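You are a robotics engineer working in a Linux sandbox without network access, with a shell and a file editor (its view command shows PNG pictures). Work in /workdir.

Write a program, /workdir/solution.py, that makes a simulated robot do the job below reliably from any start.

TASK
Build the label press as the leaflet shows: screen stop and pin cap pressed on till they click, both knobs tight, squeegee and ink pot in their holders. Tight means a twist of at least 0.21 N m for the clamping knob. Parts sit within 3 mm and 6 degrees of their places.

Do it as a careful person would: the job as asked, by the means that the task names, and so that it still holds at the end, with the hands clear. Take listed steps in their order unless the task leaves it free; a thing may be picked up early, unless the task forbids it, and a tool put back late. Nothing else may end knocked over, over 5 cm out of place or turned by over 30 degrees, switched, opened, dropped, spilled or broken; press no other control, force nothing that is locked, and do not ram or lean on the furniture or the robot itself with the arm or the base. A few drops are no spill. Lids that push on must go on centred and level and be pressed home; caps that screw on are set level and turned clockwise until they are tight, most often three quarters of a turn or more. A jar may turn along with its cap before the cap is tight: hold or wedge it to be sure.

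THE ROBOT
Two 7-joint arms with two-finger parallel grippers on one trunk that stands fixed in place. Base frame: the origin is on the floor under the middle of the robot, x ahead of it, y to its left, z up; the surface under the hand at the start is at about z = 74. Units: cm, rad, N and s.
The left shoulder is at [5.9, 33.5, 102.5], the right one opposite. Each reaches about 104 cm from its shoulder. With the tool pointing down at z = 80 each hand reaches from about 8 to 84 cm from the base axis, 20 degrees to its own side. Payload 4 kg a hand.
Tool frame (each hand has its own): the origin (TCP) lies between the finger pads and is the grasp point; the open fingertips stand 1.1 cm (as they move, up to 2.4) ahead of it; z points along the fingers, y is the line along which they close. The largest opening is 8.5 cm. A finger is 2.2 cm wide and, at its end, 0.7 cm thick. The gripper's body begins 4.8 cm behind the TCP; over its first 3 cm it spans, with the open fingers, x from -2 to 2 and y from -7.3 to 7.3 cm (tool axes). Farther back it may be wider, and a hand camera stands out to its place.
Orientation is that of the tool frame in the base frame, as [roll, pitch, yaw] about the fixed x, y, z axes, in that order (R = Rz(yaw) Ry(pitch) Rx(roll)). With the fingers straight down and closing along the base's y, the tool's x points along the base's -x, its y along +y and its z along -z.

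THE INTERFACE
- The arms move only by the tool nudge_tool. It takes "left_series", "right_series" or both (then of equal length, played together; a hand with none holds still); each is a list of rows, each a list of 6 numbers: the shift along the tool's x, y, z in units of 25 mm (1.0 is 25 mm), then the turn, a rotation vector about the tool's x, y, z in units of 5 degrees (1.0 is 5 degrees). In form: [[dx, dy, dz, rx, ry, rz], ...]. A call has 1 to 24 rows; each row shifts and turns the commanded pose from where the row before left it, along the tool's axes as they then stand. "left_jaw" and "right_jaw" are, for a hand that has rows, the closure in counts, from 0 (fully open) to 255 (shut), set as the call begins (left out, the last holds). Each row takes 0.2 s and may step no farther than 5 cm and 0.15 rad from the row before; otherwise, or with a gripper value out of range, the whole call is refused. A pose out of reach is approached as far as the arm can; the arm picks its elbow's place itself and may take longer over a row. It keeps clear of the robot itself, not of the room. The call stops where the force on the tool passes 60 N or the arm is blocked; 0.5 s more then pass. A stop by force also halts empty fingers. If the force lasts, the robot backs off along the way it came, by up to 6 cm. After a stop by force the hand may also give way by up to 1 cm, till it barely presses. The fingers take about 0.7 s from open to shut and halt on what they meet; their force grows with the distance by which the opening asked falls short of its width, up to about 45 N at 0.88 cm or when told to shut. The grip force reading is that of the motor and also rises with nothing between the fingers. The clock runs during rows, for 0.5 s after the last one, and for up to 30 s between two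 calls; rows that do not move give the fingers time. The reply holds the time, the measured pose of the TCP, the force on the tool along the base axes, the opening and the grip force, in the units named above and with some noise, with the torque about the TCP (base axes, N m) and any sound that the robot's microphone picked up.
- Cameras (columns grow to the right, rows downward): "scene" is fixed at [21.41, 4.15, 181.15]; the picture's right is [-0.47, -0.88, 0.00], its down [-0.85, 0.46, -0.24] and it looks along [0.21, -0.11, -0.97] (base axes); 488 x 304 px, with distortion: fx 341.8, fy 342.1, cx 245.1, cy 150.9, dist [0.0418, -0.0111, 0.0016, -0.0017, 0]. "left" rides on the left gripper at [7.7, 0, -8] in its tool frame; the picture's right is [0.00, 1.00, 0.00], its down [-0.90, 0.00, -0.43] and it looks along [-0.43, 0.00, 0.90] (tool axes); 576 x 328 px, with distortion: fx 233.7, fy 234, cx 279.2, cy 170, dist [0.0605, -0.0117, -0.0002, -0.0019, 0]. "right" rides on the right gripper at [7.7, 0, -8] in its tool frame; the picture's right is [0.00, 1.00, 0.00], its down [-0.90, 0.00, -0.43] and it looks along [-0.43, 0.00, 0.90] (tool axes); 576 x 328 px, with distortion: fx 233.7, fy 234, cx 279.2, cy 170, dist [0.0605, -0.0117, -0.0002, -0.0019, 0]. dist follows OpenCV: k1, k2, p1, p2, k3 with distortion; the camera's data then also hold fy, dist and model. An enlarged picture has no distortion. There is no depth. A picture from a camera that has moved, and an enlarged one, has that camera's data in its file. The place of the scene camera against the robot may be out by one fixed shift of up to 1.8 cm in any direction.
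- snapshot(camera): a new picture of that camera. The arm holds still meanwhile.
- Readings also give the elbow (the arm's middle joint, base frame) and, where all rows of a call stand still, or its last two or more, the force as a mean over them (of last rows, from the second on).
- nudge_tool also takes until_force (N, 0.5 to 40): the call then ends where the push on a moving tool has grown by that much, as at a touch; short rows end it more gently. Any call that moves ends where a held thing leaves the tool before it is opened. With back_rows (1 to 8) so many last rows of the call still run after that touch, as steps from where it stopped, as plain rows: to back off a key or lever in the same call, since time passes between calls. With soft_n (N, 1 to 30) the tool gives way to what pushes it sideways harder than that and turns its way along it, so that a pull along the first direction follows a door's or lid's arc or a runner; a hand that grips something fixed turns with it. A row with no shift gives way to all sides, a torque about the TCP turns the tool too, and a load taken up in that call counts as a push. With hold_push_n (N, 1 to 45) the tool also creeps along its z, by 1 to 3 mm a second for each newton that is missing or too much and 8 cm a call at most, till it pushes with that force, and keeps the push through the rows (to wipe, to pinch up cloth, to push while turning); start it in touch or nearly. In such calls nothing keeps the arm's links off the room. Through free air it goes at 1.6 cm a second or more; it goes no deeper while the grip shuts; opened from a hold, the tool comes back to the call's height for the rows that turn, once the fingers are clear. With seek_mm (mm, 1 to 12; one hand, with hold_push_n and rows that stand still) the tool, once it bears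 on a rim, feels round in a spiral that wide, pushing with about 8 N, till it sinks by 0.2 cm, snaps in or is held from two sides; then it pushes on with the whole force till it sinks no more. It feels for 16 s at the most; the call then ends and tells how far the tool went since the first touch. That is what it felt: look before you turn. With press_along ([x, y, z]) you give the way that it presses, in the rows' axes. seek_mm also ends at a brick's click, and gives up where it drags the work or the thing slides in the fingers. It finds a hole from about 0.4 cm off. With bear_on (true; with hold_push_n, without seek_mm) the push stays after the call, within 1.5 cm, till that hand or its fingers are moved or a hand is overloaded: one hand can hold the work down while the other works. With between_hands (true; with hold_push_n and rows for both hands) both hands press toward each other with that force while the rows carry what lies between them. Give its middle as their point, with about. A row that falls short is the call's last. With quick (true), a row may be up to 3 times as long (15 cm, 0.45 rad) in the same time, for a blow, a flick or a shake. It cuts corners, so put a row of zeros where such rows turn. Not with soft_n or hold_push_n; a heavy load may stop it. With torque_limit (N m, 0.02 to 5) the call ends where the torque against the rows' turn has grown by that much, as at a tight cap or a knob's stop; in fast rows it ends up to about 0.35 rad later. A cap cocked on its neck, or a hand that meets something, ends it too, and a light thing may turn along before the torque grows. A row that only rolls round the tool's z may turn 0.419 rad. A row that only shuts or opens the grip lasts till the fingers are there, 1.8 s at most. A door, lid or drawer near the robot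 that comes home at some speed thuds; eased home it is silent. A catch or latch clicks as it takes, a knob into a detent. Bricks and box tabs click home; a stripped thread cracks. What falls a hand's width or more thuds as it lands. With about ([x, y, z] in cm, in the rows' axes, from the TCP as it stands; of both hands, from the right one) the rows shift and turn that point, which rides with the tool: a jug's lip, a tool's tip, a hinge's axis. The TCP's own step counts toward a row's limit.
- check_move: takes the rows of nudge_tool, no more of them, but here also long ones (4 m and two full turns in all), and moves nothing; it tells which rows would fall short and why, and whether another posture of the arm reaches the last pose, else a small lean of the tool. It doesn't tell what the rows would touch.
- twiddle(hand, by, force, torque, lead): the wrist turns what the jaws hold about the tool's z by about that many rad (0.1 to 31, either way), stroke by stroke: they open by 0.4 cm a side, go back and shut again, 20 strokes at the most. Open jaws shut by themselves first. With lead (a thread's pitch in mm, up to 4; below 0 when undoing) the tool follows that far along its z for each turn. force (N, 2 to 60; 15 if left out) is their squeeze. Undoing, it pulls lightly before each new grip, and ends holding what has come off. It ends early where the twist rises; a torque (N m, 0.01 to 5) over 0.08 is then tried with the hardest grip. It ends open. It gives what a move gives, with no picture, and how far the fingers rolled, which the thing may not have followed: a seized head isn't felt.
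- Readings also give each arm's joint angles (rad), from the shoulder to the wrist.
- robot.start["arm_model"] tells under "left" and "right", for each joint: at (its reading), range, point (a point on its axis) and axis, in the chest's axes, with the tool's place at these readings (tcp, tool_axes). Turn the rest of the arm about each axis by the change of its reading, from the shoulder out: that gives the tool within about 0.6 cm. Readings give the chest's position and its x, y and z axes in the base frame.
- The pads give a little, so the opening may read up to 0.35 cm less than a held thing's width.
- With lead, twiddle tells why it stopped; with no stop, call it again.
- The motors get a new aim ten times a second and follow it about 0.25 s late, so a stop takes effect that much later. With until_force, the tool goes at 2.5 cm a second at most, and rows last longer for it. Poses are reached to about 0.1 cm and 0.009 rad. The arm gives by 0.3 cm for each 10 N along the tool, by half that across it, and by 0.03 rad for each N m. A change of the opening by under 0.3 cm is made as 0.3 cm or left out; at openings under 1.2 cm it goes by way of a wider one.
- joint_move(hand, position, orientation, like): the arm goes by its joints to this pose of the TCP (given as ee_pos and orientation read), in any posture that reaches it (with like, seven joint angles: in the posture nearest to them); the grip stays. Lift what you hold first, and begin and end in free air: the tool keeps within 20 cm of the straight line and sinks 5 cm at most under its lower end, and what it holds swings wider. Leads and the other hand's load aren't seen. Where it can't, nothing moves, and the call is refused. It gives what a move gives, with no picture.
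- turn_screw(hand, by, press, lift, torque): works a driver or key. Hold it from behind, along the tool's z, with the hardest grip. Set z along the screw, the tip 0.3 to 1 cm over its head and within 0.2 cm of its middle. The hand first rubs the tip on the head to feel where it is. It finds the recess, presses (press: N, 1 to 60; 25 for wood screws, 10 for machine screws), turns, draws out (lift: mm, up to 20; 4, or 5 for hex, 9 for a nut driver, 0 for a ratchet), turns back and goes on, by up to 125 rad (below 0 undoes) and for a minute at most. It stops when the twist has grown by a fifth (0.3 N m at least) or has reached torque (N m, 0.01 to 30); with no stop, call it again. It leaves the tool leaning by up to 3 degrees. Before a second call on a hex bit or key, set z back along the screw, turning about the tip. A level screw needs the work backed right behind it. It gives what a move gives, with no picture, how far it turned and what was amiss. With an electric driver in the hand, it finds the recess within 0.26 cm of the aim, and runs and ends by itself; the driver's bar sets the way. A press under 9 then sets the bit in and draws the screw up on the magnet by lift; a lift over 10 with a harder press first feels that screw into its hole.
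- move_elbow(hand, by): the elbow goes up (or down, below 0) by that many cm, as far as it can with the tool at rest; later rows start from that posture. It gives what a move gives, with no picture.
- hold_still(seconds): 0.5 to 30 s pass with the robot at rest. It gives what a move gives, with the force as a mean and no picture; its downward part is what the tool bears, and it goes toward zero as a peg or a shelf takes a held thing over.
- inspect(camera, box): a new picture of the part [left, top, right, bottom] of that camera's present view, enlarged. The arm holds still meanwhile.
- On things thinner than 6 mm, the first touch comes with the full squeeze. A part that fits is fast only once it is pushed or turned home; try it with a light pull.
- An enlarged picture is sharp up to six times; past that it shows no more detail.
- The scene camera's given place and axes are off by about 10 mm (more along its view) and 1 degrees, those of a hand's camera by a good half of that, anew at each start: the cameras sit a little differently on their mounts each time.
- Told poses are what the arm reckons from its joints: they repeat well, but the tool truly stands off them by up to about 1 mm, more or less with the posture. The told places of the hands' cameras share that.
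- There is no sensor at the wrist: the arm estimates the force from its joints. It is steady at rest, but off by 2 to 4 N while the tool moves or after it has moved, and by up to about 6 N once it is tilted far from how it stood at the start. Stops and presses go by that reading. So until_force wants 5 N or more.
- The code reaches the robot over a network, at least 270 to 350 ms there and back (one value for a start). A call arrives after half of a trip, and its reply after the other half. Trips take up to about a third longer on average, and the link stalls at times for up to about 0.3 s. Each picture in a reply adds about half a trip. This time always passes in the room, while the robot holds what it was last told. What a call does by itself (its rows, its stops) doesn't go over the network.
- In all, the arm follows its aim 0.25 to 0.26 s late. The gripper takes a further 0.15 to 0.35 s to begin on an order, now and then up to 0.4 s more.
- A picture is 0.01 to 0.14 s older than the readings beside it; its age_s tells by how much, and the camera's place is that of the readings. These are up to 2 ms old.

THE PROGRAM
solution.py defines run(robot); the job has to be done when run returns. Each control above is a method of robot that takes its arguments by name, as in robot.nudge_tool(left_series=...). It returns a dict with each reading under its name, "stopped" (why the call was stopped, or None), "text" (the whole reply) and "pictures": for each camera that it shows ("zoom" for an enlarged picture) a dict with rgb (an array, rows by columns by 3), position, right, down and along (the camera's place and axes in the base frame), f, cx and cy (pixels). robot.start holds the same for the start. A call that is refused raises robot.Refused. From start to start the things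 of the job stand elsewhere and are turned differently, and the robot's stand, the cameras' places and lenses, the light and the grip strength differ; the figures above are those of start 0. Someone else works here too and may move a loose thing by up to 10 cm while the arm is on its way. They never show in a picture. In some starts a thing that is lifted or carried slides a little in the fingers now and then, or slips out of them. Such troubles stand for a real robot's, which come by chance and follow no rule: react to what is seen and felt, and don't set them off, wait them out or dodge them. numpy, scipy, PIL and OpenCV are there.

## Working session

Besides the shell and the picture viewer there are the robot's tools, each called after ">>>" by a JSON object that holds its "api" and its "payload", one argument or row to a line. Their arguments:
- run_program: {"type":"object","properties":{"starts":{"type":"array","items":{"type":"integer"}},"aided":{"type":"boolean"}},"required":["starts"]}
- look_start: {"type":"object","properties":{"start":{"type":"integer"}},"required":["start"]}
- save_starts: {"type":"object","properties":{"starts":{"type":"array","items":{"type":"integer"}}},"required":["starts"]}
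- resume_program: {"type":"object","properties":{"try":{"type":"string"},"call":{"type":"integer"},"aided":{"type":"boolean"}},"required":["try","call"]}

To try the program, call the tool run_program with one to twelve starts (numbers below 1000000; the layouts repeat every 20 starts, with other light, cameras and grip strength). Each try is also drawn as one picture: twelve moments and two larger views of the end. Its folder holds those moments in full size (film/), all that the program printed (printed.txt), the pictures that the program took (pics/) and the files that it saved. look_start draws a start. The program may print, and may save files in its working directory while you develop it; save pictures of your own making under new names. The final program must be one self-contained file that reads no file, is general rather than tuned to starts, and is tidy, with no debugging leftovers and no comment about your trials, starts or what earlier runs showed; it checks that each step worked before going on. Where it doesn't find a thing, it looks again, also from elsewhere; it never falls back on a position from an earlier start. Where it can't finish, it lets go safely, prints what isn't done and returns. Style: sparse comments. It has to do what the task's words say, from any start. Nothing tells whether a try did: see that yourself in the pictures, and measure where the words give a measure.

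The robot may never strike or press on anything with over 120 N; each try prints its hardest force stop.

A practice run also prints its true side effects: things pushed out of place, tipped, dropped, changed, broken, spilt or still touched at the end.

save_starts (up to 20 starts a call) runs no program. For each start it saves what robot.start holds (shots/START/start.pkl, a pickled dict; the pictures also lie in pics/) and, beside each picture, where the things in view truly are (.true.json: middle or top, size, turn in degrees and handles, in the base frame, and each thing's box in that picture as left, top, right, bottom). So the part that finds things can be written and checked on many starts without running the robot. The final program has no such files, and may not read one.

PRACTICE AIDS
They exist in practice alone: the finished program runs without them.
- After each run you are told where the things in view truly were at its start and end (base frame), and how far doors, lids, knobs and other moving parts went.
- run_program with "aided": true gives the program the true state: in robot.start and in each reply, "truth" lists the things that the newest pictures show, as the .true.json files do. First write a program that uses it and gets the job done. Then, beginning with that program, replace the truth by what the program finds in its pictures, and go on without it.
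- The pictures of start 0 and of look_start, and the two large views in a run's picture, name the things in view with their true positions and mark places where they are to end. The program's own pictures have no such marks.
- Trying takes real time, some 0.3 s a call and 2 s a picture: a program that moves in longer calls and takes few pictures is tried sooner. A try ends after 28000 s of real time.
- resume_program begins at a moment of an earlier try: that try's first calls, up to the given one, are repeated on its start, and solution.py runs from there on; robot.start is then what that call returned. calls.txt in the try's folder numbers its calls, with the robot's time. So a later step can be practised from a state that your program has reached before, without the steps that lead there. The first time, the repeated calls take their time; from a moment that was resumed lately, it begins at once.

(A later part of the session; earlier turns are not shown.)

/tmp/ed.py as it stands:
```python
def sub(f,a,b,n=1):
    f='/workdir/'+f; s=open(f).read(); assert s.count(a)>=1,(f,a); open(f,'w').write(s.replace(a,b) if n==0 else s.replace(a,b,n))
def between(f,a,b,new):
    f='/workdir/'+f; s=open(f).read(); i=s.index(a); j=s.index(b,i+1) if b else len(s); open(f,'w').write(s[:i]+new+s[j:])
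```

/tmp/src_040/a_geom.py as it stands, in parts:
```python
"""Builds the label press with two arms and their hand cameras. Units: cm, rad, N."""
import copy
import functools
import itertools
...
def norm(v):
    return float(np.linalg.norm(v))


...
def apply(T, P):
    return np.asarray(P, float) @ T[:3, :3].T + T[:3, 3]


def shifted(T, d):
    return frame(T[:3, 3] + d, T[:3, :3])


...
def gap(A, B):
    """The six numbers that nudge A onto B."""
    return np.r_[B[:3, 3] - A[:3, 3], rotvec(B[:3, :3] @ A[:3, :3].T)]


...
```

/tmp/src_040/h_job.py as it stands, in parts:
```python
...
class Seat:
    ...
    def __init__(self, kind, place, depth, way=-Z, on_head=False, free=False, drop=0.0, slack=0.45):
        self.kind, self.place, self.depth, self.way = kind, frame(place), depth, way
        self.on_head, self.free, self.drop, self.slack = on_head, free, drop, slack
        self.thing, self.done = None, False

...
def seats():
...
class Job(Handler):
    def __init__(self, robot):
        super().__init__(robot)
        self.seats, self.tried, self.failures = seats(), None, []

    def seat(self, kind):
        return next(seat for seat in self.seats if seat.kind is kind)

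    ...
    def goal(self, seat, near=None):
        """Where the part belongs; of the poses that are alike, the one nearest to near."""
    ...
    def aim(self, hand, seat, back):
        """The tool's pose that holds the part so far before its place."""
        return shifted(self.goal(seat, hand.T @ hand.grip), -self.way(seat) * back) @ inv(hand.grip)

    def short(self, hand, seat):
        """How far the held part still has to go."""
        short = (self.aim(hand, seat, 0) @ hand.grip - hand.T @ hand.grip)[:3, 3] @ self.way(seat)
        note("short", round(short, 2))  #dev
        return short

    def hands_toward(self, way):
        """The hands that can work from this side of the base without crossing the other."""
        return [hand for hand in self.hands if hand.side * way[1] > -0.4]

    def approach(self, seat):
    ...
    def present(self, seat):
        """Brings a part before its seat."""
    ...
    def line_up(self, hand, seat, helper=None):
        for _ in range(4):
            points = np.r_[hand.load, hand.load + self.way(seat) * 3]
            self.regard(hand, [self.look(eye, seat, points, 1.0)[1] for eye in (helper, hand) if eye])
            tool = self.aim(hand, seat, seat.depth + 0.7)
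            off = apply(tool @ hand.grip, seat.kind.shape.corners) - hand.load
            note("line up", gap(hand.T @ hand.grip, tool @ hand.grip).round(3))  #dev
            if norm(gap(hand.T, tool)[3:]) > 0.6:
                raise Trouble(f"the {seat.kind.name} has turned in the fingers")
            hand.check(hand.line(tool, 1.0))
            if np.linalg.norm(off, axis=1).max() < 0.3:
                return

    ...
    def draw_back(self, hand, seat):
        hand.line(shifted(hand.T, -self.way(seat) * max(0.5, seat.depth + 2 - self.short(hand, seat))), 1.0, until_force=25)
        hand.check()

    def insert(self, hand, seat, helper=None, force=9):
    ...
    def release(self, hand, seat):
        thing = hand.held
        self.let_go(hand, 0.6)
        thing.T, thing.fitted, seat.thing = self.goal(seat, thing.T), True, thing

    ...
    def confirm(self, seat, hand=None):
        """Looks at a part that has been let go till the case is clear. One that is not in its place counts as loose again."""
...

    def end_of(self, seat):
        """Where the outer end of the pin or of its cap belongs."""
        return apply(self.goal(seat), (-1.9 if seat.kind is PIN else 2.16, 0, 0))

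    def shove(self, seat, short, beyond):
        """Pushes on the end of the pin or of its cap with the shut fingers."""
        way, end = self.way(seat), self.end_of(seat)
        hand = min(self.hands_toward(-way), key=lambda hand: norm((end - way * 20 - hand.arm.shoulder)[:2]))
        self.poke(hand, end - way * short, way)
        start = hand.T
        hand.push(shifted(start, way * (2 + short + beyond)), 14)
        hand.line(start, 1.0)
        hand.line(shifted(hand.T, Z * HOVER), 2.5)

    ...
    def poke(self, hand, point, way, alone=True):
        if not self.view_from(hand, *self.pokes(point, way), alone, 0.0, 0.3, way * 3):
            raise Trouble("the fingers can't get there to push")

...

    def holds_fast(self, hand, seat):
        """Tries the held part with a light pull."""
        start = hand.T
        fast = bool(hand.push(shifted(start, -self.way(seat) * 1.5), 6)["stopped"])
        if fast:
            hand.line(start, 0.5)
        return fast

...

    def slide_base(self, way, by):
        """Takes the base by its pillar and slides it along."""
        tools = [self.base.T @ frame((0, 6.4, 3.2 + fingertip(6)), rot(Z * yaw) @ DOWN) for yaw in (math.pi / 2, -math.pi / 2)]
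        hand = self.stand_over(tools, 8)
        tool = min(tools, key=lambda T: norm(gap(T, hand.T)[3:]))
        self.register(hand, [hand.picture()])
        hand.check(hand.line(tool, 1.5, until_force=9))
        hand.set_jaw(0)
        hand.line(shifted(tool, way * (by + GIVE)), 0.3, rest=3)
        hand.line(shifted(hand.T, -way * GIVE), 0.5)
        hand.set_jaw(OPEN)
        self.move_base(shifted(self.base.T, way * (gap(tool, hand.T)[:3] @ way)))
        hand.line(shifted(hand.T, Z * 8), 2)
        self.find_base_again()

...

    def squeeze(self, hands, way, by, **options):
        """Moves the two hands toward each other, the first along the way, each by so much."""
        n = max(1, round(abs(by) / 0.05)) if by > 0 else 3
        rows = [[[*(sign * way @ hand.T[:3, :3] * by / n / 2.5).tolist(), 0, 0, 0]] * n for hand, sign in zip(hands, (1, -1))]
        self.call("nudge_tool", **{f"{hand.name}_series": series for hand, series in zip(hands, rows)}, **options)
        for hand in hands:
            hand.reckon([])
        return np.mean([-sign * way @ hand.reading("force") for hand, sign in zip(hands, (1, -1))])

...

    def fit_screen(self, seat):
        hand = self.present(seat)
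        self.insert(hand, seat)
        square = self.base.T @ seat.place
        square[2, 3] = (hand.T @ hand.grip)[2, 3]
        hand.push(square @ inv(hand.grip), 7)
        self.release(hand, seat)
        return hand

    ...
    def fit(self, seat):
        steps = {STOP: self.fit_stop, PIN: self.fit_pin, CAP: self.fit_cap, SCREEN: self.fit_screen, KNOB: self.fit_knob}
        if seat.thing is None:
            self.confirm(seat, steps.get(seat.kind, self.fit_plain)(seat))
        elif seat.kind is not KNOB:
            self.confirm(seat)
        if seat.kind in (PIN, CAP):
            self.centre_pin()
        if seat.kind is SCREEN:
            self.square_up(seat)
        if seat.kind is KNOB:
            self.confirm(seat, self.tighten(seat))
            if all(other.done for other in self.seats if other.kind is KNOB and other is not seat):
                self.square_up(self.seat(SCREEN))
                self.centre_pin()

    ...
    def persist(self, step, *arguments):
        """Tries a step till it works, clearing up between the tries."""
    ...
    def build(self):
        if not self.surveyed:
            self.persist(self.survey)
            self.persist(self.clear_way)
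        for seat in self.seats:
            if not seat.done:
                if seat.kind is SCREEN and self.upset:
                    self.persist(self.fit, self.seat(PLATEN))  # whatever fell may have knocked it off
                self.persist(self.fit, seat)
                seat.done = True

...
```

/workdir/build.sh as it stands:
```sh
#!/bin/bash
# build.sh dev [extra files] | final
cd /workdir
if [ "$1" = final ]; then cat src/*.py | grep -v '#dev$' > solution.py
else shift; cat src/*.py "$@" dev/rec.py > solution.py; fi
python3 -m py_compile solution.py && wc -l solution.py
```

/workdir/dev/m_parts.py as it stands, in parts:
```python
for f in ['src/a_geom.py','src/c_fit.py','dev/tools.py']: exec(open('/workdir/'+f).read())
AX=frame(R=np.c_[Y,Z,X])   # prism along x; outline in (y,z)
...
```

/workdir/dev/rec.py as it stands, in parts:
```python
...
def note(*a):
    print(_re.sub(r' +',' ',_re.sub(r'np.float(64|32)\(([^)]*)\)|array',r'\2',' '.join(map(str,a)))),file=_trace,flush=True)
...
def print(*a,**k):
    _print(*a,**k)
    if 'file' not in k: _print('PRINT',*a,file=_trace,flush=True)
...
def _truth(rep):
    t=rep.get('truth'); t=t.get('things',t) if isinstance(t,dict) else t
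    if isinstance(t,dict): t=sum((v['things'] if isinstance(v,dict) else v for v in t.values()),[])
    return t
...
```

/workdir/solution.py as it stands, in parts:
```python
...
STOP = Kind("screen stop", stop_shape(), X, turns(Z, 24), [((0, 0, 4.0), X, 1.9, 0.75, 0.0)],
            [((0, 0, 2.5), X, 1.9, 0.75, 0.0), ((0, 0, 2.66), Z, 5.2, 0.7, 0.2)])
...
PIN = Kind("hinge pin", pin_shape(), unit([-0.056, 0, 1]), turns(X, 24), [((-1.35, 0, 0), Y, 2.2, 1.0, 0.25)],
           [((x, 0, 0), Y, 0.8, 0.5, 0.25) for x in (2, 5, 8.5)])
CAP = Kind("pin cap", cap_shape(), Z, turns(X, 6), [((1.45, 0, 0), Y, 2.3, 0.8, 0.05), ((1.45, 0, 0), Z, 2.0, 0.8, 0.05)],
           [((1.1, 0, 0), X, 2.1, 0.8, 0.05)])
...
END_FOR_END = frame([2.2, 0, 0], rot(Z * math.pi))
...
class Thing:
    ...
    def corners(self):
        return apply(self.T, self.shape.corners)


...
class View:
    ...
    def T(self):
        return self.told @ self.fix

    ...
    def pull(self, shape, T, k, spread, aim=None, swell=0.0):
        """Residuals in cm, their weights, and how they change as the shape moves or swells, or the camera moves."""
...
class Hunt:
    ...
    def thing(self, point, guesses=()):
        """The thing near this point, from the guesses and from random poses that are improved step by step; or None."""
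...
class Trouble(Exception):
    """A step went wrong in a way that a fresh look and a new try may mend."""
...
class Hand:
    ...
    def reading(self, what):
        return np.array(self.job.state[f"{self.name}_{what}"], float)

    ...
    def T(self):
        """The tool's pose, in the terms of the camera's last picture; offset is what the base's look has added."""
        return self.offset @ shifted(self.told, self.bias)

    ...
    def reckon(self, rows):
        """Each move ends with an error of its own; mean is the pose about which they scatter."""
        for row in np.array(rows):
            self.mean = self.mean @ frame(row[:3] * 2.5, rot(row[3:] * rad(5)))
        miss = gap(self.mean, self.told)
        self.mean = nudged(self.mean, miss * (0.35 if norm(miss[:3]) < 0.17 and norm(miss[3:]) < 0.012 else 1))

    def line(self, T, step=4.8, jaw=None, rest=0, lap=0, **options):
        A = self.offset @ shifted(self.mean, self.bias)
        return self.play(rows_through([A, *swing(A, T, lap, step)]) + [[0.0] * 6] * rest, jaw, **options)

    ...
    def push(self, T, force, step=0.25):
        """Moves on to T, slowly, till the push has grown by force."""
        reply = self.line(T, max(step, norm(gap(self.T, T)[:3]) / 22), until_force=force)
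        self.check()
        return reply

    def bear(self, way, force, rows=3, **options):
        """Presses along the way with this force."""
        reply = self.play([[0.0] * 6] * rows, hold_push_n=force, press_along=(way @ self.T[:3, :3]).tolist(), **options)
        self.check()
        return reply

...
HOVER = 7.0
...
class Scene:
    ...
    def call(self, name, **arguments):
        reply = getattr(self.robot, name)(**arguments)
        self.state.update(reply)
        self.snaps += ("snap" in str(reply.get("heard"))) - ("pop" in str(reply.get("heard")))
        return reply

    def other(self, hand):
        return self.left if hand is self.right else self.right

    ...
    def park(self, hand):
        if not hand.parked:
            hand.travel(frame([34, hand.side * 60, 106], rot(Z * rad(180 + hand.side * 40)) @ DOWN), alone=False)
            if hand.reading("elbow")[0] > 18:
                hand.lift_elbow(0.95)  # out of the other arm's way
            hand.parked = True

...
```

View /workdir/view/a.png

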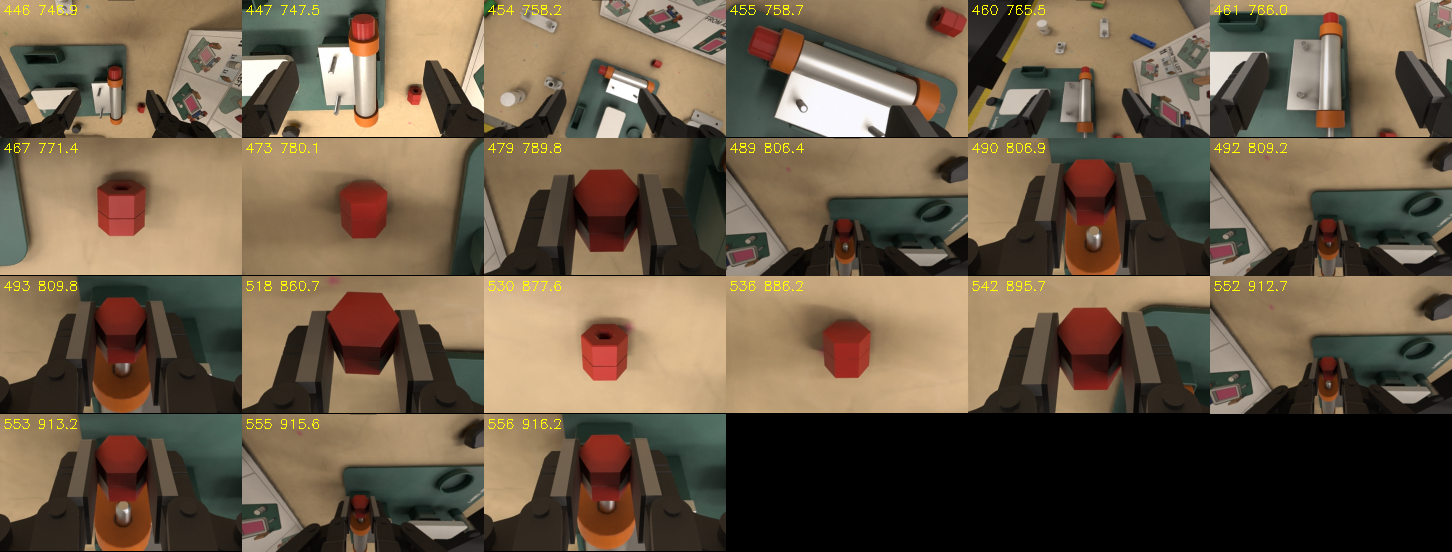

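```bash
cd /workdir && head -20 src/a_geom.py && python3 - <<'EOF'
import sys; sys.path.insert(0,'/tmp')
from ed import sub,between
H='src/h_job.py'
sub('src/a_geom.py','import copy\n','import contextlib\nimport copy\n')
sub(H,"self.thing, self.done = None, False","self.thing, self.fitter, self.done = None, None, False")
sub(H,"self.seats, self.tried, self.failures = seats(), None, []","self.seats, self.tried, self.failures, self.backing = seats(), None, [], None")
sub(H,'''[:3, 3] @ self.way(seat)
        note("short", round(short, 2))  #dev
''','''[:3, 3] @ self.way(seat)
        if self.backing:
            # A cap that bears on the pin's tip drives the pin back, and the hand behind it.
            backer, rest = self.backing
            note("retreat", round(gap(rest, backer.T)[:3] @ self.way(seat), 2))  #dev
            short += max(0.0, gap(rest, backer.T)[:3] @ self.way(seat) - 0.45)
        note("short", round(short, 2))  #dev
''')
sub(H,'''            if norm(gap(hand.T, tool)[3:]) > 0.6:
''','''            rolled = seat.kind is CAP and hand.opening < hand.width - 0.18  # from its corners onto its flats
            if rolled or norm(gap(hand.T, tool)[3:]) > 0.6:
''')
sub(H,"thing.T, thing.fitted, seat.thing = self.goal(seat, thing.T), True, thing","thing.T, thing.fitted, seat.thing, seat.fitter = self.goal(seat, thing.T), True, thing, hand")
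between(H,'    def end_of','    def shove','''    def end_of(self, seat):
        """Where the part's outer end belongs."""
        return apply(self.goal(seat), seat.way * (seat.kind.shape.corners @ seat.way).min())

''')
between(H,'    def holds_fast','    def slide_base','''    def squeeze(self, hands, way, by):
        """Moves the two hands toward each other, the first along the way, each by so much."""
        n = max(1, round(abs(by) / 0.05)) if by > 0 else 3
        rows = [[[*(sign * way @ hand.T[:3, :3] * by / n / 2.5).tolist(), 0, 0, 0]] * n for hand, sign in zip(hands, (1, -1))]
        self.call("nudge_tool", **{f"{hand.name}_series": series for hand, series in zip(hands, rows)})
        for hand in hands:
            hand.reckon([])
        return np.mean([-sign * way @ hand.reading("force") for hand, sign in zip(hands, (1, -1))])

    def press(self, hand, seat):
        """Presses ever harder, against the table or the other hand, till the click is heard. Then it eases off."""
        way, hands = self.way(seat), (hand, self.other(hand))
        if not self.backing:
            for force in (22, 32, 42):
                if self.snaps < 1:
                    hand.bear(way, force, 6)
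            hand.bear(way, 1.5, 5)
            return
        force = self.squeeze(hands, way, 0)
        for _ in range(7):
            if self.snaps < 1 and force < 36:
                force = self.squeeze(hands, way, 0.4)
                note("squeeze", round(force, 1))  #dev
        for _ in range(4):
            if force > 4:
                force = self.squeeze(hands, way, -0.035 * force)
                note("ease", round(force, 1))  #dev

    def snap_on(self, hand, seat):
        """Fits the held part and presses it home. Without a click it is left on only if it withstands a light pull."""
        self.insert(hand, seat)
        self.press(hand, seat)
        if self.snaps < 1:
            start = hand.T
            if not hand.push(shifted(start, -self.way(seat) * 1.5), 6)["stopped"]:
                raise Trouble(f"the {seat.kind.name} does not go home")
            hand.line(start, 0.5)
        self.release(hand, seat)

    def press_again(self, seat):
        """Presses straight, with the shut fingers, on a part that has stuck short of its click."""
        hand, way = seat.fitter, self.way(seat)
        self.poke(hand, self.end_of(seat), way)
        start = hand.T
        with self.pin_backed(self.other(hand)) if seat.kind is CAP else contextlib.nullcontext():
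            hand.push(shifted(start, way * 2), 7)
            self.press(hand, seat)
            hand.line(start, 1.0)
        hand.line(shifted(hand.T, Z * HOVER), 2.5)
        if self.snaps < 1:
            raise Trouble(f"the {seat.kind.name} does not click")

    def fit_stop(self, seat):
        hand = self.present(seat)
        self.snap_on(hand, seat)
        return hand

''')
s=open('/workdir/'+H).read()
i=s.index('    def squeeze(self, hands, way, by, **options)'); j=s.index('    def fit_screen')
s=s[:i]+'''    @contextlib.contextmanager
    def pin_backed(self, backer):
        """Keeps the shut fingers of this hand against the pin's head meanwhile."""
        pin = self.seat(PIN)
        self.poke(backer, self.end_of(pin), self.way(pin), False)
        home = shifted(backer.T, self.way(pin) * 1.95)
        backer.line(home, 0.25, until_force=7)
        self.backing = backer, backer.T
        try:
            yield
            backer.line(home, 0.25, until_force=10)
        finally:
            self.backing = None
            backer.line(shifted(backer.T, -self.way(pin) * 2.5), 1.0)
        self.park(backer)

    def fit_cap(self, seat):
        hand = self.present(seat)
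        with self.pin_backed(self.other(hand)):
            try:
                self.snap_on(hand, seat)
            except Trouble:
                if hand.held:
                    self.draw_back(hand, seat)
                    hand.grip = hand.grip @ END_FOR_END  # it may have been offered with its closed end
                raise
        return hand

'''+s[j:]
open('/workdir/'+H,'w').write(s)
sub(H,'''            self.confirm(seat)
        if seat.kind in (PIN, CAP):
''','''            self.confirm(seat)
        if seat.kind in (STOP, CAP) and self.snaps < 1:
            self.press_again(seat)
            self.confirm(seat)
        if seat.kind in (PIN, CAP):
''')
sub(H,'''                self.persist(self.fit, seat)
                seat.done''','''                self.snaps = 0
                self.persist(self.fit, seat)
                seat.done''')
EOF
./build.sh dev && python3 - <<'EOF'
import sys; sys.path.insert(0,'/workdir')
import os; os.chdir('/tmp')
import solution as S
for s in S.seats():
    if s.kind in (S.STOP,S.PIN,S.CAP): print(s.kind.name,s.way*(s.kind.shape.corners@s.way).min())
EOF
sed -n 70,120p dev/rec.py; sed -n '/    def fetch/,$p' src/g_move.py; sed -n '/    def view_from/,/^$/p' src/*.py
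```

```text
"""Builds the label press with two arms and their hand cameras. Units: cm, rad, N."""
import copy
import functools
import itertools
import math

import cv2
import numpy as np
from scipy import ndimage
from scipy.spatial import ConvexHull, cKDTree
from scipy.spatial.transform import Rotation

X, Y, Z = np.eye(3)
DOWN = np.diag([-1.0, 1.0, -1.0])
TABLE = 74.0
rad = math.radians


# ---------------------------------------------------------------- geometry

2823 solution.py
screen stop [0.   0.   5.27]
hinge pin [-1.9 -0.  -0. ]
pin cap [2.16 0.   0.  ]
    for h in job.hands: h.mean=h.told; h.usual=getattr(h,'usual',np.zeros(3))
    job.upset=job.upset if isinstance(job.upset,dict) else {k:job.base.mid for k in job.upset}
    job.failures=getattr(job,"failures",[]); job.slid=getattr(job,"slid",0.0)
    for t in job.things: t.doubtful=getattr(t,"doubtful",False)
    job.snaps=getattr(job,'snaps',0); job.surveyed=getattr(job,'surveyed',True)
    fresh=seats()
    for a,b in zip(fresh,job.seats): a.thing=b.thing; a.done=getattr(b,"done",b.thing is not None)
    job.seats=fresh
    _rec[0].n=int(path.split('_')[-1][:-4]); return job
_print=print
def print(*a,**k):
    _print(*a,**k)
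    if 'file' not in k: _print('PRINT',*a,file=_trace,flush=True)
_init=Scene.__init__
def _init2(s,robot):
    _init(s,robot); _job[0]=s
Scene.__init__=_init2
_run=run
def run(robot):
    r=_rec[0]=Rec(robot)
    global Job,real
    if 'RESUME' in globals() and robot.start['t']>0:
        import glob
        def fits(f):
            try: j=_peek(r,f)
            except Exception: return False
            return all(norm(np.subtract(j.state[k],robot.start[k]))<0.08 for k in('left_ee_pos','right_ee_pos')) and abs(j.state['t']-robot.start['t'])<60
        path=next(f for f in sorted(glob.glob('/workdir/runs/*/state_*.pkl'),reverse=True) if fits(f)); note('RESUMED',path)
        job=_load(r,path); real=Job; Job=lambda robot:job
        if 'AFTER' in globals(): AFTER(job)
    try: _run(r)
    except Exception: print(_tb.format_exc())
    finally:
        try: _report(r)
        except Exception: print(_tb.format_exc())
        r.save()
_NAMES={'press base':BASE,'platen post':POST,'label platen':PLATEN,'hinge block':BLOCK,'press head':HEAD,'hinge pin':PIN,'printing screen':SCREEN,'clamp bar':BAR,'squeegee':SQUEEGEE,'white ink pot':POT,'pin cap':CAP,'screen stop':STOP,'clamping knob':KNOB,'leaflet':LEAFLET}
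def _truth(rep):
    t=rep.get('truth'); t=t.get('things',t) if isinstance(t,dict) else t
    if isinstance(t,dict): t=sum((v['things'] if isinstance(v,dict) else v for v in t.values()),[])
    return t
def _report(r):
    j=_job[0]
    if not r.start.get('truth') or j.base is None: return
    t=_truth(r.snapshot(camera='scene')); b=next(x for x in t if x['name']=='press base'); R=j.base.T[:3,:3]; out=[]; worst=0
    for s in j.seats:
        want=apply(s.place,s.kind.shape.mid)-(0,0,3.3)
        c=[((np.array(x['centre'])-b['centre'])@R-want,x) for x in t if _NAMES.get(x['name']) is s.kind]
        if not c: out.append(s.kind.name+' unseen'); continue
        d,x=min(c,key=lambda p:norm(p[0])); worst=max(worst,norm(d)); tilt=x['tilt']%90; tilt=min(tilt,90-tilt); dy=0 if s.free else (x['yaw']-b['yaw']+45)%90-45
        note('TRUE',s.kind.name,d.round(2),tilt,dy)
    def fetch(self, kind, way, handicaps):
        """Takes a part, regripping it on the table where need be, so that it can go along the way."""
        wary = True
        for _ in range(8):
            plan = self.choose(self.locate(kind), way, handicaps)
            try:
                self.pick(plan, wary)
                if plan.final:
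                    return plan
                self.set_down(plan.hand, plan.target)
                wary = True
            except Moved as trouble:
                print(trouble)
                wary = False
            except Trouble:
                self.shun(plan)
                raise
        raise Trouble(f"the {kind.name} could not be taken")

    def shun(self, plan, weight=1):
        """Makes this hand, and most of all the grasps near this one, less welcome from now on."""
        kind, hand, j = plan.key
        G = grasps_of(kind)[0]
        for k, near in enumerate(np.trace(G[:, :3, :3] @ G[j, :3, :3].T, axis1=1, axis2=2) > 2.85):
            self.bans[kind, hand, k] = self.bans.get((kind, hand, k), 0) + weight * (1.8 if near else 0.3)

    def unload(self, hand):
        """Leaves the hand empty and clear of the work."""
        if hand.held and abs(hand.opening - hand.width) < 0.45:
            hand.line(shifted(hand.T, Z * 4), step=1, until_force=15)
            planner = Planner(self, hand.held)
            hand.held.T = hand.T @ hand.grip
            for target in planner.refuges(hand)[:3]:
                try:
                    return self.set_down(hand, target)
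                except Dropped:
                    break
                except Trouble:
                    continue
            else:
                rise = self.level + 10 - hand.load[:, 2].min()
                poses = [shifted(hand.T, (*(spot - hand.load.mean(0)[:2]), rise)) for spot in self.free_spots(hand.held)]
                self.view_from(hand, poses, np.zeros(len(poses)))
                hand.push(shifted(hand.T, -Z * (hand.load[:, 2].min() - self.level)), 6)
                self.forget(self.let_go(hand, 0.9), True)
        if hand.held:
            self.miss(hand.held.kind, hand.load.mean(0), True)
            hand.held = None
    def view_from(self, hand, poses, costs, alone=True, jaw=OPEN, margin=2.0, ahead=None):
        """Goes to the easiest of these poses that works, and from which the tool can move by ahead."""
        costs = hand.arm.ease(poses)[0] + costs
        other, reach = self.other(hand).hull(), np.zeros(3) if ahead is None else 2 * ahead
        clear = (poses[k] for k in costs.argsort()[:np.isfinite(costs).sum()]
                 if self.clearance(hand.skin(poses[k], jaw), margin, [hand.held]) >= margin
                 and (alone or other.query(hand.skin(shifted(poses[k], reach), jaw), distance_upper_bound=6)[0].min() > 4))
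        for T in itertools.islice(clear, 5 if alone else 14):
            try:
                if alone:
                    self.make_way(hand)
                if hand.can_reach(T):
                    hand.travel(T, None if hand.held else jaw, [] if ahead is None else [shifted(T, ahead)], alone)
                    return True
            except Dropped:
                raise
            except Trouble:
                continue
        return False
```

```bash
cd /workdir && cat > /tmp/x.py <<'EOF'

_b0,_snap0,_line0=Job.build,Job.snap_on,Job.line_up
def _build(self):
    b=np.array(next(x for x in _truth(self.robot.start) if x['name']=='press base')['centre'][:2])
    near=lambda *P:any(norm(b-p)<0.3 for p in P)
    self.mode='plain' if near((39.5,-22.2),(45.5,-18.7)) else 'rim' if near((44.1,-18.8),(37.5,-21.0)) else 'stuck'
    self.wrong=1 if near((44.1,-18.8)) else 3
    print('mode',self.mode)
    for s in self.seats[8:]: s.done=True
    _b0(self)
def _snap(self,hand,seat):
    if self.mode!='stuck': return _snap0(self,hand,seat)
    self.insert(hand,seat); self.release(hand,seat)
def _line(self,hand,seat,helper=None):
    _line0(self,hand,seat,helper)
    if self.mode=='rim' and seat.kind is CAP and self.wrong:
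        self.wrong-=1; note('INJECT')
        hand.offset=shifted(hand.offset,-Z*0.65); hand.line(self.aim(hand,seat,seat.depth+0.7),1.0)
Job.build,Job.snap_on,Job.line_up=_build,_snap,_line
EOF
./build.sh dev /tmp/x.py; sed -n 120,130p dev/rec.py
```

```text
2842 solution.py
        note('TRUE',s.kind.name,d.round(2),tilt,dy)
        if norm(d)>0.22 or tilt>3 or abs(dy)>3: out.append('%s %s t%d y%d'%(s.kind.name,d.round(2),tilt,dy))
    print('# worst %.2f'%worst,'; '.join(out))
```

>>> {"api": "run_program", "payload": {
  "starts": [715,711,704,709,712,700,707,719],
  "aided": true
}}

```text
start 715: the program ran to its end; ended at 721 s after 468 calls; force stops 0; side effects: none; picture: runs/043_start715/film.png
truly, at the start (base frame, cm): press base middle [39.5, -22.2, 77.3], turned -91.0 degrees; platen post middle [29.6, 19.9, 76.0], turned -86.0 degrees; label platen middle [39.7, 12.5, 75.0], turned -97.0 degrees; hinge block middle [46.1, -2.1, 77.7], turned -120.0 degrees; hinge block middle [59.5, -21.9, 77.7], turned 167.0 degrees; press head middle [74.9, -40.7, 75.7], turned -46.0 degrees; hinge pin middle [56.4, 8.4, 76.4], turned 0.0 degrees; printing screen middle [36.5, -51.5, 74.7], turned 180.0 degrees; clamp bar middle [61.6, -13.8, 74.5], turned 72.0 degrees; squeegee middle [56.1, 21.5, 74.9], turned -88.0 degrees; white ink pot middle [37.4, 4.3, 76.0], turned 113.0 degrees; pin cap middle [50.5, -39.0, 75.0], turned 82.0 degrees; screen stop middle [32.3, -5.1, 74.9], turned -154.0 degrees; clamping knob middle [50.8, -58.6, 75.1], turned -11.0 degrees; clamping knob middle [42.8, -38.1, 75.1], turned -115.0 degrees; leaflet middle [78.0, -8.9, 87.3], turned -84.0 degrees
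truly, at the end (base frame, cm): press base middle [39.5, -22.2, 77.3], turned -91.0 degrees; platen post middle [36.3, -22.1, 76.7], turned -91.0 degrees; label platen middle [36.3, -22.1, 78.7], turned -91.0 degrees; hinge block middle [50.0, -27.7, 78.4], turned 89.0 degrees; hinge block middle [50.1, -17.0, 78.4], turned 89.0 degrees; press head middle [48.1, -22.4, 80.9], turned -91.0 degrees; hinge pin middle [50.0, -22.0, 80.4], turned -2.0 degrees; printing screen middle [36.5, -51.5, 74.7], turned 180.0 degrees; clamp bar middle [61.6, -13.8, 74.5], turned 72.0 degrees; squeegee middle [56.1, 21.5, 74.9], turned -88.0 degrees; white ink pot middle [37.4, 4.3, 76.0], turned 113.0 degrees; pin cap middle [49.9, -29.7, 80.5], turned -148.0 degrees; screen stop middle [28.8, -22.0, 77.4], turned 30.0 degrees; clamping knob middle [50.8, -58.6, 75.1], turned -11.0 degrees; clamping knob middle [42.8, -38.1, 75.1], turned -115.0 degrees
mode plain
The press is built.
# worst 40.59 screen [29.35 -0.92 -6.09] t0 y1; clamp bar [-8.77 14.96 -6.55] t0 y-17; knob [18.75 -3.44 -7.65] t0 y0; knob [12.75 -3.44 -7.65] t0 y0; ink pot [-35.36   2.46  -0.78] t0 y0; squeegee [-34.67  20.87  -3.1 ] t0 y3
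# real 894 s, waiting 837 s; robot 720 s

start 711: the program ran to its end; ended at 809 s after 495 calls; force stops 0; side effects: none; picture: runs/043_start711/film.png
truly, at the start (base frame, cm): press base middle [45.5, -18.7, 77.3], turned -86.0 degrees; platen post middle [35.3, 2.4, 76.0], turned -176.0 degrees; label platen middle [37.1, 25.1, 75.0], turned -91.0 degrees; hinge block middle [48.8, -2.3, 77.7], turned 111.0 degrees; hinge block middle [64.3, -31.4, 77.7], turned -155.0 degrees; press head middle [65.2, -51.9, 75.7], turned 125.0 degrees; hinge pin middle [61.4, 13.4, 76.4], turned 0.0 degrees; printing screen middle [46.3, -46.6, 74.7], turned -90.0 degrees; clamp bar middle [76.1, 7.2, 74.5], turned -34.0 degrees; squeegee middle [58.9, 30.9, 74.9], turned -108.0 degrees; white ink pot middle [37.2, 10.1, 76.0], turned -127.0 degrees; pin cap middle [64.4, -25.4, 75.0], turned 92.0 degrees; screen stop middle [65.7, -9.4, 74.9], turned 153.0 degrees; clamping knob middle [43.4, -35.0, 75.1], turned 90.0 degrees; clamping knob middle [32.5, -50.2, 75.1], turned -111.0 degrees; leaflet middle [81.5, -23.2, 87.3], turned -88.0 degrees
truly, at the end (base frame, cm): press base middle [45.5, -18.6, 77.3], turned -86.0 degrees; platen post middle [42.4, -18.9, 76.7], turned -176.0 degrees; label platen middle [42.4, -18.9, 78.7], turned 95.0 degrees; hinge block middle [55.6, -12.4, 78.4], turned 94.0 degrees; hinge block middle [56.4, -23.1, 78.4], turned -85.0 degrees; press head middle [54.1, -17.8, 80.9], turned -86.0 degrees; hinge pin middle [56.0, -17.3, 80.5], turned 4.0 degrees; printing screen middle [46.3, -46.6, 74.7], turned -90.0 degrees; clamp bar middle [76.1, 7.2, 74.5], turned -34.0 degrees; squeegee middle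 [58.9, 30.9, 74.9], turned -108.0 degrees; white ink pot middle [37.2, 10.1, 76.0], turned -127.0 degrees; pin cap middle [56.6, -25.0, 80.4], turned -176.0 degrees; screen stop middle [34.9, -19.5, 77.4], turned 108.0 degrees; clamping knob middle [43.4, -35.0, 75.1], turned 90.0 degrees; clamping knob middle [32.5, -50.2, 75.1], turned -111.0 degrees
mode plain
The press is built.
# worst 45.00 pin cap [-0.1   0.06 -0.2 ] t0 y0; screen [27.98  0.19 -6.09] t0 y-4; clamp bar [-23.31  25.53  -6.55] t0 y-38; knob [ 19.1  -10.38  -7.65] t0 y0; knob [ 13.1  -10.38  -7.65] t0 y0; ink pot [-38.16  -1.02  -0.78] t0 y0; squeegee [-38.99  22.25  -3.1 ] t0 y-22
# real 1038 s, waiting 976 s; robot 808 s

start 704: the program ran to its end; ended at 838 s after 479 calls; force stops 0; side effects: none; picture: runs/043_start704/film.png
truly, at the start (base frame, cm): press base middle [44.1, -18.8, 77.3], turned -92.0 degrees; platen post middle [32.8, 16.5, 76.0], turned -30.0 degrees; label platen middle [34.9, 2.0, 75.0], turned -94.0 degrees; hinge block middle [69.3, 2.6, 77.7], turned -30.0 degrees; hinge block middle [63.2, -23.2, 77.7], turned 74.0 degrees; press head middle [65.3, -47.3, 75.7], turned 41.0 degrees; hinge pin middle [61.4, 8.4, 76.4], turned 0.0 degrees; printing screen middle [43.9, -60.1, 74.7], turned -14.0 degrees; clamp bar middle [46.8, 15.6, 74.5], turned -135.0 degrees; squeegee middle [36.6, 24.3, 74.9], turned -74.0 degrees; white ink pot middle [60.3, 22.2, 76.0], turned -3.0 degrees; pin cap middle [63.9, -37.3, 75.0], turned 125.0 degrees; screen stop middle [49.3, 1.3, 74.9], turned -160.0 degrees; clamping knob middle [34.6, -37.0, 75.1], turned 30.0 degrees; clamping knob middle [53.4, -44.3, 75.1], turned 73.0 degrees; leaflet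 middle [84.2, -21.2, 87.3], turned -96.0 degrees
truly, at the end (base frame, cm): press base middle [44.1, -18.8, 77.3], turned -92.0 degrees; platen post middle [40.9, -18.8, 76.7], turned 178.0 degrees; label platen middle [40.9, -18.8, 78.7], turned 88.0 degrees; hinge block middle [54.4, -24.5, 78.4], turned -92.0 degrees; hinge block middle [54.7, -13.8, 78.4], turned -92.0 degrees; press head middle [52.6, -19.0, 80.9], turned -92.0 degrees; hinge pin middle [54.6, -18.8, 80.4], turned -2.0 degrees; printing screen middle [43.9, -60.1, 74.7], turned -14.0 degrees; clamp bar middle [46.8, 15.6, 74.5], turned -135.0 degrees; squeegee middle [36.6, 24.3, 74.9], turned -74.0 degrees; white ink pot middle [60.3, 22.2, 76.0], turned -3.0 degrees; pin cap middle [54.3, -26.5, 80.4], turned -3.0 degrees; screen stop middle [33.4, -18.5, 77.4], turned 33.0 degrees; clamping knob middle [34.6, -37.0, 75.1], turned 30.0 degrees; clamping knob middle [53.4, -44.3, 75.1], turned 73.0 degrees
mode rim
The press is built.
# worst 54.18 screen [41.29  2.67 -6.09] t0 y-12; clamp bar [-34.47  -5.37  -6.55] t0 y-43; knob [ 21.4  -15.93  -7.65] t0 y0; knob [ 15.4  -15.93  -7.65] t0 y0; ink pot [-50.38  19.92  -0.78] t0 y0; squeegee [-33.55  -3.83  -3.1 ] t0 y18
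# real 1158 s, waiting 1100 s; robot 838 s

start 709: the program ran to its end; ended at 1043 s after 618 calls; force stops 0; side effects: none; picture: runs/043_start709/film.png
truly, at the start (base frame, cm): press base middle [37.5, -21.0, 77.3], turned -90.0 degrees; platen post middle [19.9, -30.7, 76.0], turned -5.0 degrees; label platen middle [27.1, 22.9, 75.0], turned 95.0 degrees; hinge block middle [28.5, 1.0, 77.7], turned -8.0 degrees; hinge block middle [57.0, -24.2, 77.7], turned -27.0 degrees; press head middle [60.2, -47.3, 75.7], turned 11.0 degrees; hinge pin middle [51.4, 8.4, 76.4], turned 0.0 degrees; printing screen middle [40.7, -56.6, 74.7], turned -24.0 degrees; clamp bar middle [25.4, 12.5, 74.5], turned -22.0 degrees; squeegee middle [40.3, 24.2, 74.9], turned -103.0 degrees; white ink pot middle [55.0, 21.6, 76.0], turned 118.0 degrees; pin cap middle [47.9, -38.6, 75.0], turned 106.0 degrees; screen stop middle [36.3, 15.1, 74.9], turned -55.0 degrees; clamping knob middle [55.0, -38.9, 75.1], turned 29.0 degrees; clamping knob middle [31.7, -38.2, 75.1], turned 83.0 degrees; leaflet middle [72.3, -18.9, 87.3], turned -88.0 degrees
truly, at the end (base frame, cm): press base middle [37.5, -21.0, 77.3], turned -90.0 degrees; platen post middle [34.3, -21.0, 76.7], turned 90.0 degrees; label platen middle [34.3, -21.0, 78.7], turned -90.0 degrees; hinge block middle [48.0, -15.6, 78.4], turned 90.0 degrees; hinge block middle [48.0, -26.4, 78.4], turned 90.0 degrees; press head middle [46.1, -21.1, 80.9], turned -90.0 degrees; hinge pin middle [48.1, -20.6, 80.4], turned 0.0 degrees; printing screen middle [40.7, -56.6, 74.7], turned -24.0 degrees; clamp bar middle [25.4, 12.5, 74.5], turned -22.0 degrees; squeegee middle [40.3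, 24.2, 74.9], turned -103.0 degrees; white ink pot middle [55.0, 21.6, 76.0], turned 118.0 degrees; pin cap middle [48.0, -28.4, 80.4], turned 0.0 degrees; screen stop middle [26.8, -21.0, 77.4], turned 116.0 degrees; clamping knob middle [55.0, -38.9, 75.1], turned 29.0 degrees; clamping knob middle [31.7, -38.2, 75.1], turned 83.0 degrees
mode rim
the fingers missed the pin cap
the pin cap does not go home
the pin cap is no longer where it lay
The press is built.
# worst 56.21 hinge pin [-0.02  0.1  -0.2 ] t0 y0; pin cap [ 0.1  -0.03 -0.2 ] t0 y0; screen [35.61  4.64 -6.09] t0 y-24; clamp bar [-33.55 -18.95  -6.55] t0 y-22; knob [20.89 10.42 -7.65] t0 y0; knob [14.89 10.42 -7.65] t0 y0; ink pot [-51.42  22.68  -0.78] t0 y0; squeegee [-35.89   8.    -3.1 ] t0 y-13
# real 1527 s, waiting 1450 s; robot 1042 s

start 712: the program ran to its end; ended at 937 s after 550 calls; force stops 0; side effects: none; picture: runs/043_start712/film.png
truly, at the start (base frame, cm): press base middle [44.6, -16.5, 77.3], turned -171.0 degrees; platen post middle [44.8, 11.7, 76.0], turned 64.0 degrees; label platen middle [49.1, 28.8, 75.0], turned 17.0 degrees; hinge block middle [52.1, 1.6, 77.7], turned 35.0 degrees; hinge block middle [30.1, -35.0, 77.7], turned 108.0 degrees; press head middle [54.0, -48.1, 75.7], turned 120.0 degrees; hinge pin middle [51.4, 13.4, 76.4], turned 0.0 degrees; printing screen middle [31.8, -60.8, 74.7], turned -159.0 degrees; clamp bar middle [23.3, 36.2, 74.5], turned 178.0 degrees; squeegee middle [33.8, 31.9, 74.9], turned -70.0 degrees; white ink pot middle [34.1, 21.8, 76.0], turned -58.0 degrees; pin cap middle [50.8, -35.0, 75.0], turned 75.0 degrees; screen stop middle [33.5, 38.7, 74.9], turned -172.0 degrees; clamping knob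 middle [56.6, -36.9, 75.1], turned 91.0 degrees; clamping knob middle [27.5, -21.0, 75.1], turned 80.0 degrees; leaflet middle [73.6, -6.9, 87.3], turned -89.0 degrees
truly, at the end (base frame, cm): press base middle [41.7, -16.6, 77.3], turned -173.0 degrees; label platen middle [41.3, -13.5, 78.7], turned -173.0 degrees; hinge block middle [48.4, -26.3, 78.4], turned -173.0 degrees; hinge block middle [37.7, -27.7, 78.4], turned -173.0 degrees; press head middle [42.7, -25.1, 80.9], turned -173.0 degrees; hinge pin middle [43.4, -27.0, 80.4], turned -85.0 degrees; printing screen middle [31.8, -60.8, 74.7], turned -159.0 degrees; clamp bar middle [23.3, 36.2, 74.5], turned 178.0 degrees; squeegee middle [33.8, 31.9, 74.9], turned -70.0 degrees; white ink pot middle [34.1, 21.8, 76.0], turned -58.0 degrees; pin cap middle [35.8, -27.9, 80.5], turned -83.0 degrees; screen stop middle [40.4, -6.0, 77.4], turned 69.0 degrees; clamping knob middle [56.6, -36.9, 75.1], turned 91.0 degrees; clamping knob middle [27.5, -21.0, 75.1], turned 80.0 degrees
mode stuck
The press is built.
# worst 63.11 platen post unseen; hinge pin [-0.14  0.03 -0.2 ] t0 y0; screen [15.02 44.32 -6.09] t0 y14; clamp bar [ 12.08 -61.59  -6.55] t0 y-9; knob [-9.5  14.91 -7.65] t0 y0; knob [11.53 -4.3  -7.65] t0 y0; ink pot [ -5.86 -34.03  -0.78] t0 y0; squeegee [ 11.45 -44.09  -3.1 ] t0 y13
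# real 1124 s, waiting 1062 s; robot 936 s

start 700: the program ran to its end; ended at 766 s after 497 calls; force stops 0; side effects: none; picture: runs/043_start700/film.png
truly, at the start (base frame, cm): press base middle [50.4, -18.0, 77.3], turned -96.0 degrees; platen post middle [39.2, -1.1, 76.0], turned -30.0 degrees; label platen middle [45.2, 11.7, 75.0], turned -50.0 degrees; hinge block middle [69.6, -2.4, 77.7], turned 156.0 degrees; hinge block middle [59.1, -2.1, 77.7], turned 116.0 degrees; press head middle [65.3, -43.9, 75.7], turned 162.0 degrees; hinge pin middle [66.4, 13.3, 76.4], turned 0.0 degrees; printing screen middle [47.0, -48.9, 74.7], turned 84.0 degrees; clamp bar middle [44.3, 34.5, 74.5], turned 97.0 degrees; squeegee middle [48.7, 22.8, 74.9], turned -97.0 degrees; white ink pot middle [61.5, 31.0, 76.0], turned -6.0 degrees; pin cap middle [68.9, -23.2, 75.0], turned 97.0 degrees; screen stop middle [56.8, 9.4, 74.9], turned -2.0 degrees; clamping knob middle [40.8, -36.2, 75.1], turned -54.0 degrees; clamping knob middle [76.4, -33.0, 75.1], turned 169.0 degrees; leaflet middle [85.3, -3.2, 87.3], turned -96.0 degrees
truly, at the end (base frame, cm): press base middle [50.4, -18.0, 77.3], turned -96.0 degrees; platen post middle [47.3, -17.7, 76.7], turned -96.0 degrees; label platen middle [47.3, -17.7, 78.7], turned 84.0 degrees; hinge block middle [60.3, -24.5, 78.4], turned -97.0 degrees; hinge block middle [61.5, -13.9, 78.4], turned 84.0 degrees; press head middle [59.0, -19.0, 80.9], turned -96.0 degrees; hinge pin middle [61.0, -18.9, 80.4], turned -5.0 degrees; printing screen middle [47.0, -48.9, 74.7], turned 84.0 degrees; clamp bar middle [44.3, 34.5, 74.5], turned 97.0 degrees; squeegee middle [48.7,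 22.8, 74.9], turned -97.0 degrees; white ink pot middle [61.5, 31.0, 76.0], turned -6.0 degrees; pin cap middle [60.1, -26.6, 80.4], turned 173.0 degrees; screen stop middle [39.8, -16.9, 77.4], turned -83.0 degrees; clamping knob middle [40.8, -36.2, 75.1], turned -54.0 degrees; clamping knob middle [76.4, -33.0, 75.1], turned 169.0 degrees
mode stuck
The press is built.
# worst 59.78 platen post unseen; hinge pin [ 0.06  0.13 -0.2 ] t0 y0; pin cap [ 0.13  0.09 -0.2 ] t0 y0; screen [31.09  1.6  -6.09] t0 y0; clamp bar [-51.51 -18.83  -6.55] t0 y13; knob [14.97 20.49 -7.65] t0 y0; knob [ 16.06 -14.54  -7.65] t0 y0; ink pot [-58.82  10.65  -0.78] t0 y0; squeegee [-31.07  -1.17  -3.1 ] t0 y-1
# real 919 s, waiting 860 s; robot 765 s

start 707: the program ran to its end; ended at 785 s after 485 calls; force stops 0; side effects: none; picture: runs/043_start707/film.png
truly, at the start (base frame, cm): press base middle [42.3, -18.0, 77.3], turned -97.0 degrees; platen post middle [33.6, -0.9, 76.0], turned -16.0 degrees; label platen middle [32.0, 8.7, 75.0], turned 150.0 degrees; hinge block middle [45.1, 20.3, 77.7], turned 134.0 degrees; hinge block middle [68.2, -47.4, 77.7], turned -60.0 degrees; press head middle [58.8, -40.2, 75.7], turned 17.0 degrees; hinge pin middle [56.4, 13.4, 76.4], turned 0.0 degrees; printing screen middle [41.7, -58.4, 74.7], turned 122.0 degrees; clamp bar middle [29.2, 31.3, 74.5], turned 50.0 degrees; squeegee middle [41.4, 33.5, 74.9], turned -83.0 degrees; white ink pot middle [33.2, 20.3, 76.0], turned 10.0 degrees; pin cap middle [49.3, -38.5, 75.0], turned 121.0 degrees; screen stop middle [47.2, 5.5, 74.9], turned 93.0 degrees; clamping knob middle [38.3, -36.2, 75.1], turned -17.0 degrees; leaflet middle [79.1, -14.2, 87.3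], turned -93.0 degrees
truly, at the end (base frame, cm): press base middle [42.3, -18.0, 77.3], turned -97.0 degrees; platen post middle [39.1, -17.6, 76.7], turned 83.0 degrees; label platen middle [39.2, -17.6, 78.7], turned -97.0 degrees; hinge block middle [53.4, -14.0, 78.4], turned -97.0 degrees; hinge block middle [52.1, -24.6, 78.4], turned -97.0 degrees; press head middle [50.8, -19.1, 80.9], turned -97.0 degrees; hinge pin middle [52.7, -19.0, 80.4], turned -7.0 degrees; printing screen middle [41.7, -58.4, 74.7], turned 122.0 degrees; clamp bar middle [29.2, 31.3, 74.5], turned 50.0 degrees; squeegee middle [41.4, 33.5, 74.9], turned -83.0 degrees; white ink pot middle [33.2, 20.3, 76.0], turned 10.0 degrees; pin cap middle [51.8, -26.6, 80.4], turned -7.0 degrees; screen stop middle [31.7, -16.8, 77.4], turned 38.0 degrees; clamping knob middle [33.0, -44.6, 75.1], turned 172.0 degrees; clamping knob middle [38.3, -36.2, 75.1], turned -17.0 degrees
mode stuck
The press is built.
# worst 54.39 hinge pin [ 0.09 -0.05 -0.2 ] t0 y0; screen [40.19  5.79 -6.09] t0 y39; clamp bar [-47.39 -25.87  -6.55] t0 y-33; knob [21.46 -8.81 -7.65] t0 y0; knob [15.46 -8.81 -7.65] t0 y0; ink pot [-45.85  -8.59  -0.78] t0 y0; squeegee [-41.73  -2.01  -3.1 ] t0 y14
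# real 954 s, waiting 898 s; robot 784 s

start 719: the program ran to its end; ended at 734 s after 471 calls; force stops 0; side effects: none; picture: runs/043_start719/film.png
truly, at the start (base frame, cm): press base middle [37.7, -17.4, 77.3], turned -96.0 degrees; platen post middle [27.8, 22.2, 76.0], turned 90.0 degrees; label platen middle [24.9, 11.4, 75.0], turned -22.0 degrees; hinge block middle [54.7, -34.6, 77.7], turned 110.0 degrees; hinge block middle [35.2, -33.5, 77.7], turned -7.0 degrees; press head middle [62.2, -51.7, 75.7], turned 45.0 degrees; hinge pin middle [51.4, 13.4, 76.4], turned 0.0 degrees; printing screen middle [32.3, -56.3, 74.7], turned -117.0 degrees; clamp bar middle [44.0, 5.8, 74.5], turned 178.0 degrees; squeegee middle [44.6, 31.6, 74.9], turned -99.0 degrees; white ink pot middle [29.4, 30.4, 76.0], turned -164.0 degrees; pin cap middle [48.0, -37.3, 75.0], turned 77.0 degrees; screen stop middle [44.8, 22.4, 74.9], turned 0.0 degrees; clamping knob middle [38.7, -39.7, 75.1], turned 77.0 degrees; clamping knob middle [25.4, -34.5, 75.1], turned -69.0 degrees; leaflet middle [69.8, -17.9, 87.3], turned -89.0 degrees
truly, at the end (base frame, cm): press base middle [37.7, -17.4, 77.3], turned -96.0 degrees; platen post middle [34.6, -17.0, 76.7], turned -6.0 degrees; label platen middle [34.6, -17.0, 78.7], turned -96.0 degrees; hinge block middle [47.5, -23.9, 78.4], turned -96.0 degrees; hinge block middle [48.8, -13.2, 78.4], turned -96.0 degrees; press head middle [46.2, -18.4, 80.9], turned -96.0 degrees; hinge pin middle [48.2, -18.2, 80.4], turned -7.0 degrees; printing screen middle [32.3, -56.3, 74.7], turned -117.0 degrees; clamp bar middle [44.0, 5.8, 74.5], turned 178.0 degrees; squeegee middle [44.6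, 31.6, 74.9], turned -99.0 degrees; pin cap middle [47.3, -25.9, 80.5], turned -157.0 degrees; screen stop middle [27.1, -16.2, 77.4], turned 89.0 degrees; clamping knob middle [38.7, -39.7, 75.1], turned 77.0 degrees; clamping knob middle [25.4, -34.5, 75.1], turned -69.0 degrees
mode stuck
The press is built.
# worst 40.81 screen [39.26  0.44 -6.09] t0 y-21; clamp bar [-23.75  -3.25  -6.55] t0 y4; knob [24.97 -3.59 -7.65] t0 y0; knob [18.97 -3.59 -7.65] t0 y0; ink pot unseen; squeegee [-40.16   6.55  -3.1 ] t0 y-3
# real 911 s, waiting 856 s; robot 733 s
```

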